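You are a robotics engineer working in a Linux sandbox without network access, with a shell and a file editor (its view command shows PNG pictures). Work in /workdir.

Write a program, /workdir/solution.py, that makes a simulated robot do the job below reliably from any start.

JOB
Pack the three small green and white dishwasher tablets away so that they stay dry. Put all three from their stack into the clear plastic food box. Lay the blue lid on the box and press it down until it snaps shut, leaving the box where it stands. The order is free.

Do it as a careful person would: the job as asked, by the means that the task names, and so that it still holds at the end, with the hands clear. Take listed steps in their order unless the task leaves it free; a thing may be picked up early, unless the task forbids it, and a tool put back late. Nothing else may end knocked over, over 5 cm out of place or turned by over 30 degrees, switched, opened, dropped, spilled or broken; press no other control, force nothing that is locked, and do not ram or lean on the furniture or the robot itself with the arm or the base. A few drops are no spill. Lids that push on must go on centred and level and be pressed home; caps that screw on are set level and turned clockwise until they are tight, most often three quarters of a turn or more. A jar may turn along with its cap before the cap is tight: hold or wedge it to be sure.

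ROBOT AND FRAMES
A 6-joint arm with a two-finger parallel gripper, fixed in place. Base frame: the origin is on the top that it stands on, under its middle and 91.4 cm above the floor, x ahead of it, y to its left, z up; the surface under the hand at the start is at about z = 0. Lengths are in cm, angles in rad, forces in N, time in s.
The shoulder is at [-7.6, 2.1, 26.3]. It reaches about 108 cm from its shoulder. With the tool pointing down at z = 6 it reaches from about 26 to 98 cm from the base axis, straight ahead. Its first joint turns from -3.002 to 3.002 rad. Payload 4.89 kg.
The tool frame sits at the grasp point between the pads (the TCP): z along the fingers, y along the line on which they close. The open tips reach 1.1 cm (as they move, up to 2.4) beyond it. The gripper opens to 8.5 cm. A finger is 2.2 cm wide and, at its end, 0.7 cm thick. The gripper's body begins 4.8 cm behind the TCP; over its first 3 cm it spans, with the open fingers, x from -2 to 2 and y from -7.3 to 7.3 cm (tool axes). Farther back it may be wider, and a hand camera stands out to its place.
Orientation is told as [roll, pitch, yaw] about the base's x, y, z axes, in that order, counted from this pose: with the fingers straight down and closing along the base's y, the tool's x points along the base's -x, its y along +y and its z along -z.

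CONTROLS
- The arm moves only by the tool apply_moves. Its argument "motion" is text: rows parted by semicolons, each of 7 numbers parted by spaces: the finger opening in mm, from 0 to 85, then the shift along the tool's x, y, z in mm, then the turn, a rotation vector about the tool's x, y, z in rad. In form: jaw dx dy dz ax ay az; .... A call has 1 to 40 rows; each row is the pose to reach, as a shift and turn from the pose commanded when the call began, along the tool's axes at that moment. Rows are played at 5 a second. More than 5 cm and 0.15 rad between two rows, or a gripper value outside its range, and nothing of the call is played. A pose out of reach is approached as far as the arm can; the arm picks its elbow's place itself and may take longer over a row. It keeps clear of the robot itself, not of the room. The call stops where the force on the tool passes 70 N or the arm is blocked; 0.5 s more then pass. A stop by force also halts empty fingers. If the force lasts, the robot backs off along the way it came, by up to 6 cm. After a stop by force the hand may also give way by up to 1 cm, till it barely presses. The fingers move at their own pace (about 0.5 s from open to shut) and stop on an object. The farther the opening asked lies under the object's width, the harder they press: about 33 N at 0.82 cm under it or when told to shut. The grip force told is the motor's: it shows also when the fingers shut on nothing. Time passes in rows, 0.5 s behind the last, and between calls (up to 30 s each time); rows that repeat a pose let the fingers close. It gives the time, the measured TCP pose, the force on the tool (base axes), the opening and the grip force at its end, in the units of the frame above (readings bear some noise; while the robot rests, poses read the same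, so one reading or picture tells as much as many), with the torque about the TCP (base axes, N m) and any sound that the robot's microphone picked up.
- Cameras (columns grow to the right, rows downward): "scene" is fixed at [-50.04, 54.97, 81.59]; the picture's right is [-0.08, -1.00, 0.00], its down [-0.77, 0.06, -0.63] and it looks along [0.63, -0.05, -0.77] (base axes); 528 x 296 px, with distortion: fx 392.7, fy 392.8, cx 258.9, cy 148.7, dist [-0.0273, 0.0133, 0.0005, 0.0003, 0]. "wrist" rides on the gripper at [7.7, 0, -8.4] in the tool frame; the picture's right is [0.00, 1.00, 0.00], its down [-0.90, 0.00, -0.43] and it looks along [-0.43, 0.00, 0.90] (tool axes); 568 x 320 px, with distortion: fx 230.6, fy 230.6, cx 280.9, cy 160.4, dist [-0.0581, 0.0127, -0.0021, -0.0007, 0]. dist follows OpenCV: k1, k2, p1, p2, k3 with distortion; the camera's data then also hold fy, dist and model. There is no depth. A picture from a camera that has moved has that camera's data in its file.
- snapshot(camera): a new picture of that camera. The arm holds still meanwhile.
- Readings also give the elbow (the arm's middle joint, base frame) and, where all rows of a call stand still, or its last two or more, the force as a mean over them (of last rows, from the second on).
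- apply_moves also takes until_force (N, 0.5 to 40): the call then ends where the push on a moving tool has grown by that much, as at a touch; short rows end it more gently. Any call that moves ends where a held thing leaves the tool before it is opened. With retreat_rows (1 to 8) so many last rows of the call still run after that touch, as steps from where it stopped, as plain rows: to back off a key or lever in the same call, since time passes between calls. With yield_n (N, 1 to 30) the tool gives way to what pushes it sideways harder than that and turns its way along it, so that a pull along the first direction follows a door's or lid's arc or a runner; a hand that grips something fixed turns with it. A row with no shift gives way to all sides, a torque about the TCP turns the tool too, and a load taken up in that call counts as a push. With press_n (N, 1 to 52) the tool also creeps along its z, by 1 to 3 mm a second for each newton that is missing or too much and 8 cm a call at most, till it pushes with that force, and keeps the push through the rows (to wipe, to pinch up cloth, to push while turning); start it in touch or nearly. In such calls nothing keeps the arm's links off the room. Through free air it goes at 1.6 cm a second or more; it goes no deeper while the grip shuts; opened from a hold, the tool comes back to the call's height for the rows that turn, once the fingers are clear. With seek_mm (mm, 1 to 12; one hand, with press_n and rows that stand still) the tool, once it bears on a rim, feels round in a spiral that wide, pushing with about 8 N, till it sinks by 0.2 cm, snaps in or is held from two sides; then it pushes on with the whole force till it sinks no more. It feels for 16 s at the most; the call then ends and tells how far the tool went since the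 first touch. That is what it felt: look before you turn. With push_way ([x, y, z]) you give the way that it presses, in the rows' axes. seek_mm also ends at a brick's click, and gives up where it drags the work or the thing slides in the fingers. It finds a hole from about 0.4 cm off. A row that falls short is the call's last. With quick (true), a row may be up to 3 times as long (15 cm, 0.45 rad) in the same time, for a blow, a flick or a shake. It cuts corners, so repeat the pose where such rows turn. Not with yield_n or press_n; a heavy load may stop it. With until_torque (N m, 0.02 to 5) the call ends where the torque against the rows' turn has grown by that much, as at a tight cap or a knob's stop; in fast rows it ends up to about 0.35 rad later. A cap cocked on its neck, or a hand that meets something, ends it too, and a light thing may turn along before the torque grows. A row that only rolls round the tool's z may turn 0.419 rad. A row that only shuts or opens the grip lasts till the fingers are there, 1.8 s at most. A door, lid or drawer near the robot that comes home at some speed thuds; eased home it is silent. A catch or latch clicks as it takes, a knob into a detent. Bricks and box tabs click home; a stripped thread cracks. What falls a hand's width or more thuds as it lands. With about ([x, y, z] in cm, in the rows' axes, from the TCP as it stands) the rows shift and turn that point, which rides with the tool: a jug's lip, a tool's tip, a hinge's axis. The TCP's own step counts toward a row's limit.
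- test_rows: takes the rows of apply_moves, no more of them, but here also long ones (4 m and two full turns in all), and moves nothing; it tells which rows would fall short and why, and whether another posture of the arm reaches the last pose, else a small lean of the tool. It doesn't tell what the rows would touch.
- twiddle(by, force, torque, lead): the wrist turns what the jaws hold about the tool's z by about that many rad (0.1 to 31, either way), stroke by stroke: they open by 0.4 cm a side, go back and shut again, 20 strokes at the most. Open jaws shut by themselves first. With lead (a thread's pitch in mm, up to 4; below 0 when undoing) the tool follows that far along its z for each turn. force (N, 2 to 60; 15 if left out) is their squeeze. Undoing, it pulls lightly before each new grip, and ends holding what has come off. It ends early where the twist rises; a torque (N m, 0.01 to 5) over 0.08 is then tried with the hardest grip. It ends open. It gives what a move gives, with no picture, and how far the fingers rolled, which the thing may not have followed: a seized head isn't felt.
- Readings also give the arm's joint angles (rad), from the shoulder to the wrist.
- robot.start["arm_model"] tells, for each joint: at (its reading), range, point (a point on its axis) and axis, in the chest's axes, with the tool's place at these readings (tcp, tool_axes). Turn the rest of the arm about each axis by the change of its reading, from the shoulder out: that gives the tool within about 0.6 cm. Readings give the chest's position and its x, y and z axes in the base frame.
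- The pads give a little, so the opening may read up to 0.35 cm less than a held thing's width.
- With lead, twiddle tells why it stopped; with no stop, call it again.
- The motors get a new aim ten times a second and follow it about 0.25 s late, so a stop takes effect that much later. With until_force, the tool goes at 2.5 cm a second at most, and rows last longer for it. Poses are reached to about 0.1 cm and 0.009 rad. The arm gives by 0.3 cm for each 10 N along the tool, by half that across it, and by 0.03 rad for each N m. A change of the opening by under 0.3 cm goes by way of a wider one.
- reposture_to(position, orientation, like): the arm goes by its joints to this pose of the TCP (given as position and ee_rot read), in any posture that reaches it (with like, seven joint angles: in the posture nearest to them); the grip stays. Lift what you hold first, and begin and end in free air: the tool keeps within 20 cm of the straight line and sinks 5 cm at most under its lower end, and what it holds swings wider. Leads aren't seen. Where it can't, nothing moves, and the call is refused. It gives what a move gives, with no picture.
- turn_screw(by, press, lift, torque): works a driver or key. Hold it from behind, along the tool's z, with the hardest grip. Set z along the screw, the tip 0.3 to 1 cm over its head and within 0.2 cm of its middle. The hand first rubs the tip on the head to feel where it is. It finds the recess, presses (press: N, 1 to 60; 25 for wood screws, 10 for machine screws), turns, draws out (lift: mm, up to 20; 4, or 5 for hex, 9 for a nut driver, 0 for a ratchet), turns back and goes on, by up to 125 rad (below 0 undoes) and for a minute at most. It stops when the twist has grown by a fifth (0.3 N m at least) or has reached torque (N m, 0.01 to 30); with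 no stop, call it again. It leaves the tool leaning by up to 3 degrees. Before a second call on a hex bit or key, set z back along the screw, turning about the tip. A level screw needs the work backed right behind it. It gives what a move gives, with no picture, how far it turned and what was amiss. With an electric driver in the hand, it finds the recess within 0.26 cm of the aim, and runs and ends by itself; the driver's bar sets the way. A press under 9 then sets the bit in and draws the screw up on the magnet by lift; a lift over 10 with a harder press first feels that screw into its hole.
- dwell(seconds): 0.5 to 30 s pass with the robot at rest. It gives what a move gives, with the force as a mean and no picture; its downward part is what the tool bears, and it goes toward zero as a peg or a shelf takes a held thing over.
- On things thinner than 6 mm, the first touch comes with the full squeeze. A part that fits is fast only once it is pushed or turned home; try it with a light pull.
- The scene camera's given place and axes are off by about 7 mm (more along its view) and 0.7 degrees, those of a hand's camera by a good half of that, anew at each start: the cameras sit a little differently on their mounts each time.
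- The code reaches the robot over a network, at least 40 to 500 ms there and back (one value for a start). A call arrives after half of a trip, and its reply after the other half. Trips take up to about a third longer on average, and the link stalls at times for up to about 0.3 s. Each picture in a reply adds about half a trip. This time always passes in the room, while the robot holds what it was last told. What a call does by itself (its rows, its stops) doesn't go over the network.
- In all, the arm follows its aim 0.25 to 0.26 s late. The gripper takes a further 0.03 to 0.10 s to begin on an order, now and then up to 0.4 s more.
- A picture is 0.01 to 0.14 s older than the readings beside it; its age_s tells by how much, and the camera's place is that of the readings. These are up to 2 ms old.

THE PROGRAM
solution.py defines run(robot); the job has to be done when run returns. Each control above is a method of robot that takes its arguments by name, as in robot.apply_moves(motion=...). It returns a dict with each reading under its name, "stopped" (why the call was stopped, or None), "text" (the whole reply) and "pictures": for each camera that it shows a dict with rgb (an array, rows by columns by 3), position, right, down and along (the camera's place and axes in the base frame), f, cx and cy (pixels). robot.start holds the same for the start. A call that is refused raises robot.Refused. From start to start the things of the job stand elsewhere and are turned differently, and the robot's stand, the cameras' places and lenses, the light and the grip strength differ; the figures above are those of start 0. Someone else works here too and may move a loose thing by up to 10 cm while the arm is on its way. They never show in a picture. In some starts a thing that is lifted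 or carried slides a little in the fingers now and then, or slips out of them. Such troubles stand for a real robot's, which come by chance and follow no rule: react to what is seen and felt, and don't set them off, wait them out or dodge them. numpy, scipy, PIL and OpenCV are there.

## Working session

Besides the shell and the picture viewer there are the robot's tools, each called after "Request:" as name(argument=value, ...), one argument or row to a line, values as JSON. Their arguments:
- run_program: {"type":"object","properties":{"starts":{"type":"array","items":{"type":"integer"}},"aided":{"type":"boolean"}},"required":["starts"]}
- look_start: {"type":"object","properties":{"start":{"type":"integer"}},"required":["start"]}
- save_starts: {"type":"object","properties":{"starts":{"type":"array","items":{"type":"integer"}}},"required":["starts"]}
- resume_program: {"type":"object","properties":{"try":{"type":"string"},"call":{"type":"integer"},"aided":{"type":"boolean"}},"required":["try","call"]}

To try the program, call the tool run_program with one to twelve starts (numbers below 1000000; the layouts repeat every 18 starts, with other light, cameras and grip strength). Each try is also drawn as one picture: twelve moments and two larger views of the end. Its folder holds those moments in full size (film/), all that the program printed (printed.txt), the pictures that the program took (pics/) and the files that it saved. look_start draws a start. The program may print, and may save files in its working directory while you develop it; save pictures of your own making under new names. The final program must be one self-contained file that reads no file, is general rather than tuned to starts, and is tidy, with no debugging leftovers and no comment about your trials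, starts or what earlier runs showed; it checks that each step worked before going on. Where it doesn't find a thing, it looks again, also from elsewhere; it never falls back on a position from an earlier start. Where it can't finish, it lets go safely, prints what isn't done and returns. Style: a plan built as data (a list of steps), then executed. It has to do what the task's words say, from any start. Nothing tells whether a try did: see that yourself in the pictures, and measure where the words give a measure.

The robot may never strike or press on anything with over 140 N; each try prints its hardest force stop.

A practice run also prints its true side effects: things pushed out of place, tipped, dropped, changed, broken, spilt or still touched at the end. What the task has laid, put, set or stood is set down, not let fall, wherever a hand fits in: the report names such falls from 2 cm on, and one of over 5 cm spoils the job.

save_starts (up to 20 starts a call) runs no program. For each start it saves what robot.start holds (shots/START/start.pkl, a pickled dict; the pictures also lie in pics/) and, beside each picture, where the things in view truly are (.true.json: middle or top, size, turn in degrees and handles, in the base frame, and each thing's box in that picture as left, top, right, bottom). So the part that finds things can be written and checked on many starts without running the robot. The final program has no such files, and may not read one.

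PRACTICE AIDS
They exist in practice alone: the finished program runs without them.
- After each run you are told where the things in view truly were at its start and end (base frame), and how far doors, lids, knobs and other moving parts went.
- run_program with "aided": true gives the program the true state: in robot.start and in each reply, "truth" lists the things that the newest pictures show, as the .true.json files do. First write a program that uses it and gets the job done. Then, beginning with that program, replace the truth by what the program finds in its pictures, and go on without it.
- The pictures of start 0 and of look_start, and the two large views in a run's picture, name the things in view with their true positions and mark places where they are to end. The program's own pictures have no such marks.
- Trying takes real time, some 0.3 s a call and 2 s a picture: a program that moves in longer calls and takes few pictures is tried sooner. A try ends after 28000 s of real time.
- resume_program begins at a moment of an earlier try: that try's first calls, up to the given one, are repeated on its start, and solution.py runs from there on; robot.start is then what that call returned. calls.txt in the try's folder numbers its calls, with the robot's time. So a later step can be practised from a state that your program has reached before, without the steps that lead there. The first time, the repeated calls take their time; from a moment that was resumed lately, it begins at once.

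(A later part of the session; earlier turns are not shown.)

View /workdir/dev/a.png

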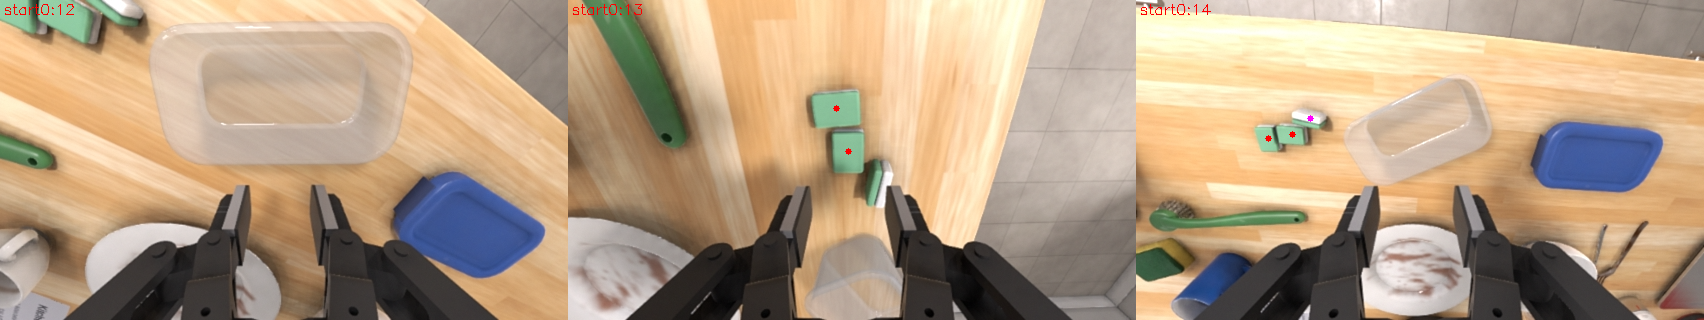

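```bash
cd /workdir && ls dev && cat dev/build.sh && wc -l dev/part1.py dev/part2.py && cat dev/part1.py
```

```text
a.png
base.py
build.sh
debug.py
dl.py
e1.py
e2.py
e3.py
e4.py
e5.py
e6.py
e7.py
e8.py
e9.py
ed.py
m_scene0.png
m_scene1.png
m_wrist0.png
m_wrist1.png
mont.py
part1.py
part1_022.py
part1_rim.py
part2.py
part2_022.py
part2_drag.py
part2_rim.py
sheet.py
sm.py
t1.py
t2.py
t3.py
t4.py
t5.py
t6.py
t7.py
t8.py
t9.py
t_drop.py
t_lean.py
t_lid.py
t_show.py
t_tab.py
t_top.py
tabviews.pkl
tr.sh
vis0.py
x1.py
x2.py
x3.py
x4.py
x5.py
x5a.py
#!/bin/sh
cd /workdir
if [ "$1" = final ]; then cat dev/part1.py dev/part2.py > solution.py; else cat dev/part1.py dev/part2.py dev/debug.py $1 > solution.py; fi
python3 -c "import ast;ast.parse(open('solution.py').read())" && python3 -m pyflakes solution.py 2>/dev/null; wc -l solution.py
  529 dev/part1.py
  657 dev/part2.py
 1186 total
"""Pack three dishwasher tablets into the clear food box and snap its lid shut.

Things are found by fitting their outlines to the pictures. The lid is wider than the gripper, so
it is pinched by its raised rim. It has only a millimetre of play on the box, so it is hooked on
aslant, first over one end and then over one side, which lines box and lid up with each other.

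Lengths are in cm and angles in rad. A pose is a 4 x 4 matrix, in the base frame unless told.
"""
from dataclasses import dataclass
from functools import partial
from itertools import chain, combinations, product
from typing import Callable

import cv2
import numpy as np
from numpy.linalg import inv, norm
from scipy.spatial.transform import Rotation

# ------------------------------------------------------------------------------------ geometry


def shift(x=0.0, y=0.0, z=0.0):
    pose = np.eye(4)
    pose[:3, 3] = x, y, z
    return pose


def turn(x=0.0, y=0.0, z=0.0):
    """The pose turned by this rotation vector."""
    pose = np.eye(4)
    pose[:3, :3] = cv2.Rodrigues(np.array([x, y, z], float))[0]
    return pose


def from_vector(vector):
    return shift(*vector[:3]) @ turn(*vector[3:])


def to_vector(pose):
    return np.r_[pose[:3, 3], Rotation.from_matrix(pose[:3, :3]).as_rotvec()]


def transform(pose, points):
    return np.asarray(points, float) @ pose[:3, :3].T + pose[:3, 3]


def place_of(pose):
    return pose[:3, 3]


def yaw_of(pose):
    """The heading of the pose's y axis, counted from the base's y axis."""
    return np.arctan2(-pose[0, 1], pose[1, 1])


def tilt_of(pose):
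    return np.arccos(min(1.0, abs(pose[2, 2])))


def at_height(pose, z):
    return shift(z=z - pose[2, 3]) @ pose


def levelled(pose, z):
    return shift(pose[0, 3], pose[1, 3], z) @ turn(z=yaw_of(pose))


def apart(a, b):
    """The distance between two poses, seen from above."""
    return norm(a[:2, 3] - b[:2, 3])


def wrap(angle, period=2 * np.pi):
    return (angle + period / 2) % period - period / 2


def facing_like(pose, other):
    """Of the two equal poses of an oblong thing, the one that faces more like the other pose."""
    return pose if pose[:3, 0] @ other[:3, 0] >= 0 else pose @ turn(z=np.pi)


def both_ways(pose):
    return [pose, pose @ turn(z=np.pi)]


def block(xs, ys, zs):
    return np.array(list(product(xs, ys, zs)), float)


def ring(half_length, half_width, radius, z):
    """Points round a level rectangle with rounded corners."""
    angle = (np.linspace(0, 1, 9) + np.arange(4)[:, None]).ravel() * np.pi / 2
    side = np.repeat([[1, 1], [-1, 1], [-1, -1], [1, -1]], 9, axis=0)
    xy = side * [half_length - radius, half_width - radius] + radius * np.c_[np.cos(angle), np.sin(angle)]
    return np.c_[xy, np.full(len(xy), z)]


def gap_to(points, pose, half_length, half_width):
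    """How far the points lie outside a rectangle, seen from above; negative inside it."""
    over = abs(transform(inv(pose), points)[..., :2]) - [half_length, half_width]
    return norm(np.maximum(over, 0), axis=-1) + np.minimum(over.max(axis=-1), 0)


# ---------------------------------------------------------------------------------- the things

TABLETS = 3
TABLET_SIZE = (3.6, 2.6, 1.6)
TABLET_GREEN = np.vstack([ring(1.77, 1.27, 0.33, 0.62), ring(1.79, 1.29, 0.35, 0.25)])

# The box's frame lies on the counter under its middle, with x along its length.
BOX_HALF = (8.1, 4.5)
BOX_HEIGHT = 6.1
BOX_FLOOR = 0.4
BOX_OUTSIDE = np.vstack([ring(8.07, 4.48, 2.55, 5.95), ring(8.07, 4.48, 2.55, 5.35), ring(6.8, 3.25, 1.8, 0.1)])
BOX_BOTTOM = ring(6.76, 3.18, 1.8, 0.1)

# The lid's frame lies in the middle of its underside, which rests on the box's rim when shut.
LID_HALF = (8.5, 4.9)
LID_INSIDE_HALF = (8.2, 4.6)
LID_SKIRT = 0.9
LID_TABS = 1.9
LID_PANEL = 0.41
LID_RIM_WIDTH = 1.2
LID_TAB_WIDTH = 5.0
LID_OUTSIDE = np.vstack([ring(8.46 - inset, 4.85 - inset, 2.95 - inset, z) for inset, z in
                         [(0, -0.9), (0, 0.52), (0.08, 0.65), (0.25, 0.73), (0.5, 0.77)]])
LID_BODY = np.vstack([ring(*LID_HALF, 2.95, z) for z in (-LID_TABS, 0.8)]
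                     + [block(np.linspace(-8.5, 8.5, 9), np.linspace(-4.5, 4.5, 5), [-LID_SKIRT])[5:-5]])


@dataclass
class Tablet:
    """A tablet's middle, with z up, and its size along that pose's axes."""
    pose: np.ndarray
    size: tuple = TABLET_SIZE

    @property
    def foot(self):
        return self.pose[2, 3] - self.size[2] / 2

    @property
    def corners(self):
        return transform(self.pose, block(*[(-s / 2, s / 2) for s in self.size]))

    def rest_on_pile(self):
        """Evens out the measured height if the tablet lies on the counter or on other tablets."""
        layer = max(0, round(self.foot / TABLET_SIZE[2])) * TABLET_SIZE[2]
        if self.foot < 0 or abs(self.foot - layer) < 0.55:
            self.pose = at_height(self.pose, layer + self.size[2] / 2)


# --------------------------------------------------------------------------------- the gripper

DOWN = np.diag([-1.0, 1.0, -1.0, 1.0])
CAMERA_OFFSET = 7.7
CAMERA_BODY = block((3, 10), (-3, 3), (-11, -6.5))


def tip_reach(opening):
    """How far the finger tips stand out beyond the TCP."""
    return np.interp(opening, [0, 1.5, 4, 6, 8.5], [2.39, 2.43, 2.26, 1.9, 1.09])


def hand_parts(opening):
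    """The gripper as convex parts, each given by its corners in the tool's frame."""
    tip, pad = tip_reach(opening), opening / 2
    waist = block((-1.2, 1.2), (pad, pad + 1.6), [tip - 3.3])
    knuckle = block((-1.9, 1.9), (pad, pad + 3.3), [tip - 4.9])
    finger = np.vstack([block((-1.1, 1.1), (pad, pad + 1.1), [tip]), waist])
    links = np.vstack([knuckle, block((-2, 2), (0.5, 7.3), [-6.5])])
    side = [finger, np.vstack([waist, knuckle]), links]
    return side + [part * [1, -1, 1] for part in side] + [block((-2.8, 2.8), (-4, 4), (-7, -6.5))]


def room(points, obstacles):
    """The least distance from the points to upright blocks: (pose, half length, half width, top)."""
    return min((np.maximum(gap_to(points, pose, length, width), points[:, 2] - top).min()
                for pose, length, width, top in obstacles), default=np.inf)


def hand_points(opening):
    """Points all over the gripper and its camera, in the tool's frame."""
    pairs = [pair for part in hand_parts(opening) + [CAMERA_BODY] for pair in combinations(part, 2)]
    return np.vstack([np.linspace(a, b, 6) for a, b in pairs])


# ---------------------------------------------------------------------------------- perception


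class View:
    """A picture with its camera, its colour measures and the part of it that nothing hides."""

    def __init__(self, picture, mount=np.eye(4), hidden=()):
        self.nominal = shift(*picture["position"])
        axes = np.array([picture[key] for key in ("right", "down", "along")], float).T
        self.nominal[:3, :3] = Rotation.from_matrix(axes).as_matrix()
        self.camera = self.nominal @ mount
        self.matrix = np.array([[picture["f"], 0, picture["cx"]],
                                [0, picture.get("fy", picture["f"]), picture["cy"]], [0, 0, 1]], float)
        self.dist = np.array(picture.get("dist", np.zeros(5)), float)
        rgb = cv2.GaussianBlur(np.asarray(picture["rgb"], np.float32), (0, 0), 0.6)
        red, green, blue = cv2.split(rgb)
        self.blueness = blue - red
        self.greenness = green - red
        self.paleness = blue / (red + 5)
        self.whiteness = 2 * rgb.min(axis=2) - rgb.max(axis=2)
        self.is_blue = (blue > 1.25 * red + 6) & (blue > 1.12 * green)
        self.is_green = (green > 1.13 * red + 4) & (green > 1.06 * blue) & (green < 1.75 * blue)
        blocked = np.ones(red.shape, bool)
        blocked[2:-2, 2:-2] = False
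        for points in hidden:
            blocked |= self.cover(points, margin=4)
        self.clear = ~blocked

    def rays(self, points, camera=None):
        local = transform(inv(self.camera if camera is None else camera), points)
        return local[:, :2] / np.maximum(local[:, 2:], 0.5)

    def project(self, points, camera=None):
        x, y = np.clip(self.rays(points, camera), -3, 3).T
        k1, k2, p1, p2, k3 = self.dist
        r2 = np.minimum(x * x + y * y, 2.5)
        gain = 1 + r2 * (k1 + r2 * (k2 + r2 * k3))
        bent = np.c_[x * gain + 2 * p1 * x * y + p2 * (r2 + 2 * x * x),
                     y * gain + p1 * (r2 + 2 * y * y) + 2 * p2 * x * y]
        return bent * np.diag(self.matrix)[:2] + self.matrix[:2, 2]

    def on_plane(self, pixels, z):
        """Where the pixels' rays meet the level plane at this height."""
        flat = cv2.undistortPoints(np.asarray(pixels, float).reshape(-1, 1, 2), self.matrix, self.dist)[:, 0]
        way = np.c_[flat, np.ones(len(flat))] @ self.camera[:3, :3].T
        return place_of(self.camera) + way * (z - self.camera[2, 3]) / np.minimum(way[:, 2:], -0.05)

    def cover(self, points, margin=0):
        """The pixels that a convex body covers."""
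        mask = np.zeros(self.blueness.shape, np.uint8)
        hull = cv2.convexHull(np.round(self.project(points)).astype(np.int32))
        cv2.fillConvexPoly(mask, hull, 1)
        if margin:
            cv2.polylines(mask, [hull], True, 1, 2 * margin)
        return mask > 0

    def share(self, mask, points):
        """The share of a convex body's unhidden pixels that lies in the mask."""
        covered = self.cover(points) & self.clear
        return mask[covered].mean() if covered.any() else 0.0

    @staticmethod
    def sample(image, pixels):
        xy = np.asarray(pixels, np.float32).reshape(len(pixels), -1, 2)
        values = cv2.remap(np.asarray(image, np.float32), xy, None, cv2.INTER_LINEAR)
        return values.reshape(np.shape(pixels)[:-1])


@dataclass
class Edges:
    """Points of a thing's outline, in its own frame, and the picture's edges that match them."""
    view: View
    points: np.ndarray
    pixels: np.ndarray
    normals: np.ndarray
    visible: int
    total: int

    def misfit(self, pose, camera=None):
        return np.sum((self.view.project(transform(pose, self.points), camera) - self.pixels) * self.normals, axis=1)


@dataclass
class Fit:
    pose: np.ndarray
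    match: float
    seen: float


def trace(view, pose, body, image, least_step, reach, wanted=None):
    """Search along a convex body's outline for the edges at which the image falls outwards."""
    rays = view.rays(transform(pose, body))
    hull = cv2.convexHull(rays.astype(np.float32), returnPoints=False)[:, 0]
    hull = np.r_[hull, hull[0]]
    length = np.r_[0, np.cumsum(norm(np.diff(rays[hull], axis=0), axis=1))]
    count = int(np.clip(length[-1] * view.matrix[0, 0] / 3, 24, 240))
    spots = np.linspace(0, length[-1], count, endpoint=False)
    points = np.column_stack([np.interp(spots, length, column) for column in body[hull].T])
    pixels = view.project(transform(pose, points))
    along = np.roll(pixels, -1, axis=0) - np.roll(pixels, 1, axis=0)
    along /= norm(along, axis=1, keepdims=True) + 1e-9
    normals = along[:, ::-1] * [1, -1]
    normals *= np.sign(np.sum(normals * (pixels - pixels.mean(axis=0))))

    offsets = np.arange(-reach - 1, reach + 1.01, 0.5)
    lines = pixels[:, None] + offsets[:, None] * normals[:, None]
    profile = np.mean([view.sample(image, lines + k * along[:, None]) for k in (-1, 0, 1)], axis=0)
    clear = view.sample(view.clear, lines) > 0.99
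    fall = (profile[:, :-4] - profile[:, 4:]) * (clear[:, :-4] & clear[:, 4:])
    offsets = offsets[2:-2]
    best = np.clip(np.argmax(fall * np.exp(-0.5 * (offsets / reach) ** 2), axis=1), 1, len(offsets) - 2)
    before, peak, after = (fall[np.arange(count), best + k] for k in (-1, 0, 1))
    fine = np.clip((before - after) / np.minimum(2 * (before - 2 * peak + after), -1e-6), -1, 1)
    found = pixels + (offsets[best] + fine / 2)[:, None] * normals

    used = np.ones(count, bool) if wanted is None else wanted(points)
    visible = used & clear[:, clear.shape[1] // 2]
    good = visible & (peak > least_step)
    return Edges(view, points[good], found[good], normals[good], visible.sum(), used.sum())


def solve(misfit, start, spread, softness):
    """Robust least squares for parameters that are expected to be zero, within their spread."""
    values = np.array(start, float)
    for _ in range(3):
        error = misfit(values)
        slope = np.column_stack([(misfit(values + step) - error) / 1e-4 for step in 1e-4 * np.eye(len(values))])
        weighted = slope.T / (1 + (error / softness) ** 2) / softness ** 2
        values -= np.linalg.solve(weighted @ slope + np.diag(spread ** -2.0), weighted @ error + values / spread ** 2)
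    return values


def fit(tracer, view, start, spread, reaches):
    """Move a thing from its start pose until its outline lies on the picture's edges."""
    change = np.zeros(6)
    for reach in reaches:
        edges = tracer(view, start @ from_vector(change), reach)
        if sum(len(e.points) for e in edges) < 8:
            return Fit(start, 0.0, 0.0)
        change = solve(lambda v: np.concatenate([e.misfit(start @ from_vector(v)) for e in edges]),
                       change, np.array(spread, float), max(0.6, reach / 3))
    pose = start @ from_vector(change)
    edges = tracer(view, pose, 3)
    visible = sum(e.visible for e in edges)
    matched = sum(np.sum(abs(e.misfit(pose)) < 1.1) for e in edges)
    return Fit(pose, matched / max(visible, 1), visible / max(sum(e.total for e in edges), 1))


STANDING = (3, 3, 1e-4, 1e-4, 1e-4, 0.5)
LEVEL = (3, 3, 2, 1e-4, 1e-4, 0.5)
LOOSE = (3, 3, 3, 0.4, 0.4, 0.5)


def lid_edges(view, pose, reach):
    def beside_tabs(points):
        return abs(points[:, 1]) > 2.8
    return [trace(view, pose, LID_OUTSIDE, view.blueness, 14, reach, beside_tabs)]


def box_edges(view, pose, reach):
    paleness = np.minimum(view.paleness, 1.1)
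    return [trace(view, pose, BOX_OUTSIDE, paleness, 0.015, reach),
            trace(view, pose, BOX_BOTTOM, -paleness, 0.012, reach)]


def green_edges(view, pose, reach):
    """The brighter surroundings bleed into the green, so its edges are taken a little further out."""
    edges = trace(view, pose, TABLET_GREEN, view.greenness, 8, reach)
    edges.pixels += 0.33 * edges.normals
    return [edges]


def blobs(mask, least_area):
    """The outer borders of the mask's patches."""
    borders, _ = cv2.findContours(mask.astype(np.uint8), cv2.RETR_EXTERNAL, cv2.CHAIN_APPROX_NONE)
    return [border[:, 0] for border in borders if cv2.contourArea(border) >= least_area]


def rectangle(view, border, z):
    """The smallest rectangle round a patch taken to lie at this height: pose, length, width."""
    (x, y), (a, b), degrees = cv2.minAreaRect(view.on_plane(border, z)[:, :2].astype(np.float32))
    return shift(x, y, z) @ turn(z=np.radians(degrees if a >= b else degrees + 90)), max(a, b), min(a, b)


def find_lid(view):
    """The lid's pose, whether it lies flat or leans on something, or None."""
    fits = []
    guesses = [(LID_TABS, 0, LEVEL), (BOX_HEIGHT, 0, LEVEL), (4, 0, LOOSE), (4, 0.7, LOOSE), (4, -0.7, LOOSE)]
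    for border, (z, roll, spread) in product(blobs(view.is_blue & view.clear, 300), guesses):
        start, length, width = rectangle(view, border, z)
        if 11 < length < 23 and 4 < width < 15:
            found = fit(lid_edges, view, start @ turn(x=roll), spread, (20, 14, 8, 5, 3, 2, 2))
            blue = view.share(view.is_blue, transform(found.pose, LID_OUTSIDE))
            if found.match > 0.8 and found.seen > 0.55 and blue > 0.75 and -1 < found.pose[2, 3] < 11:
                fits.append((found.match + 0.03 * (spread is LEVEL), found.pose))
    return max(fits, key=lambda entry: entry[0])[1] if fits else None


def lid_leads(view):
    """Where the lid seems to stand on the counter, judged from afar or from a part of it."""
    patches = [rectangle(view, border, LID_TABS) for border in blobs(view.is_blue & view.clear, 150)]
    fits = [fit(lid_edges, view, start, STANDING, (8, 5, 3, 2))
            for start, length, width in patches if 8 < length < 24 and 7 < width < 15]
    return [found.pose for found in fits if found.match > 0.85 and found.seen > 0.4]


def refit_box(view, start, least_seen=0.5):
    """The box's pose if it stands close to this one, or None."""
    found = fit(box_edges, view, start, STANDING, (8, 5, 3, 2))
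    return found.pose if found.match > 0.55 and found.seen > least_seen else None


def box_candidates(view, around, cell=0.3, span=45):
    """Poses at which a plan view of the picture shows the box's pale rim and its darker bottom."""
    steps = np.arange(-span, span, cell)
    x, y = np.meshgrid(around[0] + steps, around[1] + steps)
    usable = view.clear & ~cv2.dilate(view.is_blue.astype(np.uint8), np.ones((7, 7), np.uint8)).astype(bool)
    layers = []
    for outline, sign, step in ((BOX_OUTSIDE[:36], -1.0, 0.05), (BOX_BOTTOM, 1.0, 0.03)):
        pixels = view.project(np.c_[x.ravel(), y.ravel(), np.full(x.size, outline[0, 2])]).reshape(*x.shape, 2)
        plan = cv2.GaussianBlur(view.sample(view.paleness, pixels), (0, 0), 1.0)
        valid = cv2.erode((view.sample(usable, pixels) > 0.99).astype(np.uint8), np.ones((5, 5), np.uint8))
        rise_y, rise_x = np.gradient(3 * plan)
        scale = sign * valid / np.maximum(np.hypot(rise_x, rise_y), step)
        layers.append((outline, np.float32(rise_x * scale), np.float32(rise_y * scale)))
    yaws = np.radians(np.arange(0, 180, 4))
    half = int(11 / cell)
    scores = np.zeros((len(yaws), *x.shape), np.float32)
    for (k, yaw), (outline, rise_x, rise_y) in product(enumerate(yaws), layers):
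        inside = np.zeros((2 * half + 1,) * 2, np.uint8)
        corners = (transform(turn(z=yaw), outline)[:, :2] / cell + half) * 16
        cv2.fillConvexPoly(inside, np.round(corners).astype(np.int32), 255, cv2.LINE_AA, 4)
        out_y, out_x = np.gradient(-np.float32(inside))
        total = np.hypot(out_x, out_y).sum()
        scores[k] += (cv2.filter2D(rise_x, -1, out_x) + cv2.filter2D(rise_y, -1, out_y)) / total
    best = scores.max(axis=0)
    for _ in range(4):
        spot = np.unravel_index(np.argmax(best), best.shape)
        yield shift(x[spot], y[spot]) @ turn(z=yaws[np.argmax(scores[:, spot[0], spot[1]])])
        best[np.hypot(x - x[spot], y - y[spot]) < 3] = -np.inf


def find_box(view, least_seen=0.5):
    """The pose of the open box, or None."""
    middle = view.on_plane([view.matrix[:2, 2] * [1, 0.8]], 0)[0]
    fits = [fit(box_edges, view, start, STANDING, (4, 3, 2)) for start in box_candidates(view, middle)]
    fits = [found for found in fits if found.match > 0.55 and found.seen > least_seen
            and view.share(view.is_blue, transform(found.pose, BOX_OUTSIDE)) < 0.3]
    return max(fits, key=lambda found: found.match).pose if fits else None


def distinct(view, fits):
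    """Of these pairs of a score and a tablet, the best tablets that do not overlap in the picture."""
    tablets, taken = [], np.zeros_like(view.clear)
    for _, tablet in sorted(fits, key=lambda entry: -entry[0]):
        if view.share(taken, tablet.corners) < 0.4:
            tablets.append(tablet)
            taken |= view.cover(tablet.corners)
    return tablets


def green_starts(view, border, z):
    """Poses from which to fit tablets to a green patch. A large patch may be several that touch."""
    start, length, width = rectangle(view, border, z + 0.5)
    if 2.4 < length < 5.6 and 1.6 < width < 4.6:
        yield from (start @ shift(z=-0.5) @ turn(z=k * np.pi / 2) for k in range(1 + (length < 1.2 * width)))
    if 4.6 < length < 11.5 and 2.2 < width < 7.5 and z < TABLET_SIZE[2]:
        ends = product((1.6 - length / 2, length / 2 - 1.6), {0, 1.5 - width / 2, width / 2 - 1.5}, range(4))
        yield from (start @ shift(x, y, -0.5) @ turn(z=k * np.pi / 4) for x, y, k in ends)


def upright_fits(view, border):
    """The ways in which an upright tablet explains this green patch, or a part of it."""
    for z in (0.8, 2.4, 4.0, BOX_HEIGHT + 0.8):
        for start in green_starts(view, border, z):
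            found = fit(green_edges, view, start, LEVEL, (6, 4, 2, 2))
            green = view.share(view.is_green, transform(found.pose, TABLET_GREEN * [0.75, 0.7, 1]))
            if found.match > 0.7 and found.seen > 0.6 and green > 0.9 and -1 < found.pose[2, 3] < 7.6:
                yield found.match, Tablet(found.pose)


def find_upright_tablets(view):
    """The tablets that show their green top. A patch that they do not fill is something else."""
    tablets = []
    faces = cv2.morphologyEx((view.is_green & view.clear).astype(np.uint8), cv2.MORPH_OPEN, np.ones((5, 5), np.uint8))
    for border in blobs(faces, 50):
        if np.all(border > 3) and np.all(border < np.subtract(faces.shape[::-1], 4)):
            found = distinct(view, upright_fits(view, border))
            if sum(faces[view.cover(tablet.corners)].sum() for tablet in found) > 0.6 * cv2.contourArea(border):
                tablets += found
    return tablets


def toppled_fits(view, border):
    """The ways in which a toppled tablet explains this white patch: as its face, or as half of a side."""
    for size in (TABLET_SIZE, (3.6, 1.6, 2.6), (2.6, 1.6, 3.6)):
        on_side = size != TABLET_SIZE
        white = ring(size[0] / 2 - 0.05, 0.37 if on_side else 1.25, 0.2, size[2] / 2 - 0.05) + [0, 0.4 * on_side, 0]
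        start, length, width = rectangle(view, border, size[2])
        from_above = apart(start, view.camera) < 0.8 * view.camera[2, 3]
        if not (from_above and 0.8 < length / size[0] < 1.5 and -0.5 < width - np.ptp(white[:, 1]) < 1.6):
            continue

        def edges(view, pose, reach):
            return [trace(view, pose, white, view.whiteness, 12, reach)]
        for side in both_ways(start):
            found = fit(edges, view, side @ shift(y=-0.4 * on_side, z=-size[2] / 2), LEVEL, (6, 4, 2, 2))
            green = view.share(view.is_green, transform(found.pose, white * [1, -1, 1]))
            likely = found.match > 0.6 and green > 0.6 if on_side else found.match > 0.8 and green < 0.1
            if likely and found.seen > 0.7 and -1.2 < found.pose[2, 3] - size[2] / 2 < 4:
                yield found.match, Tablet(found.pose, size)


def find_toppled_tablets(view, upright):
    """The tablets that lie on a side or with their white face up."""
    free = view.clear.copy()
    for tablet in upright:
        free &= ~view.cover(np.vstack([tablet.corners, tablet.corners * [1, 1, 0]]), margin=1)
    patches = [border for level in range(120, 250, 25) for border in blobs(free & (view.whiteness > level), 25)]
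    return distinct(view, [found for border in patches for found in toppled_fits(view, border)])


def calibrate(views, lid):
    """The hand camera's error on its mount, from views of the lid standing on the counter.

    Gives the mount's correction, the lid's pose and the worst view's median misfit in pixels.
    """
    def poses(values):
        return lid @ from_vector(values[:6]), from_vector(values[6:])

    def misfits(values):
        pose, mount = poses(values)
        return [e.misfit(pose, e.view.nominal @ mount) for e in edges]
    spread = np.r_[STANDING, [0.2] * 3, [0.003] * 3]
    values = np.zeros(12)
    for reach in (24, 12, 6, 3, 2):
        pose, mount = poses(values)
        for view in views:
            view.camera = view.nominal @ mount
        edges = [lid_edges(view, pose, reach)[0] for view in views]
        values = solve(lambda v: np.concatenate(misfits(v)), values, spread, max(0.6, reach / 3))
    pose, mount = poses(values)
    return mount, pose, max(np.median(abs(error)) if len(error) > 20 else np.inf for error in misfits(values))
```

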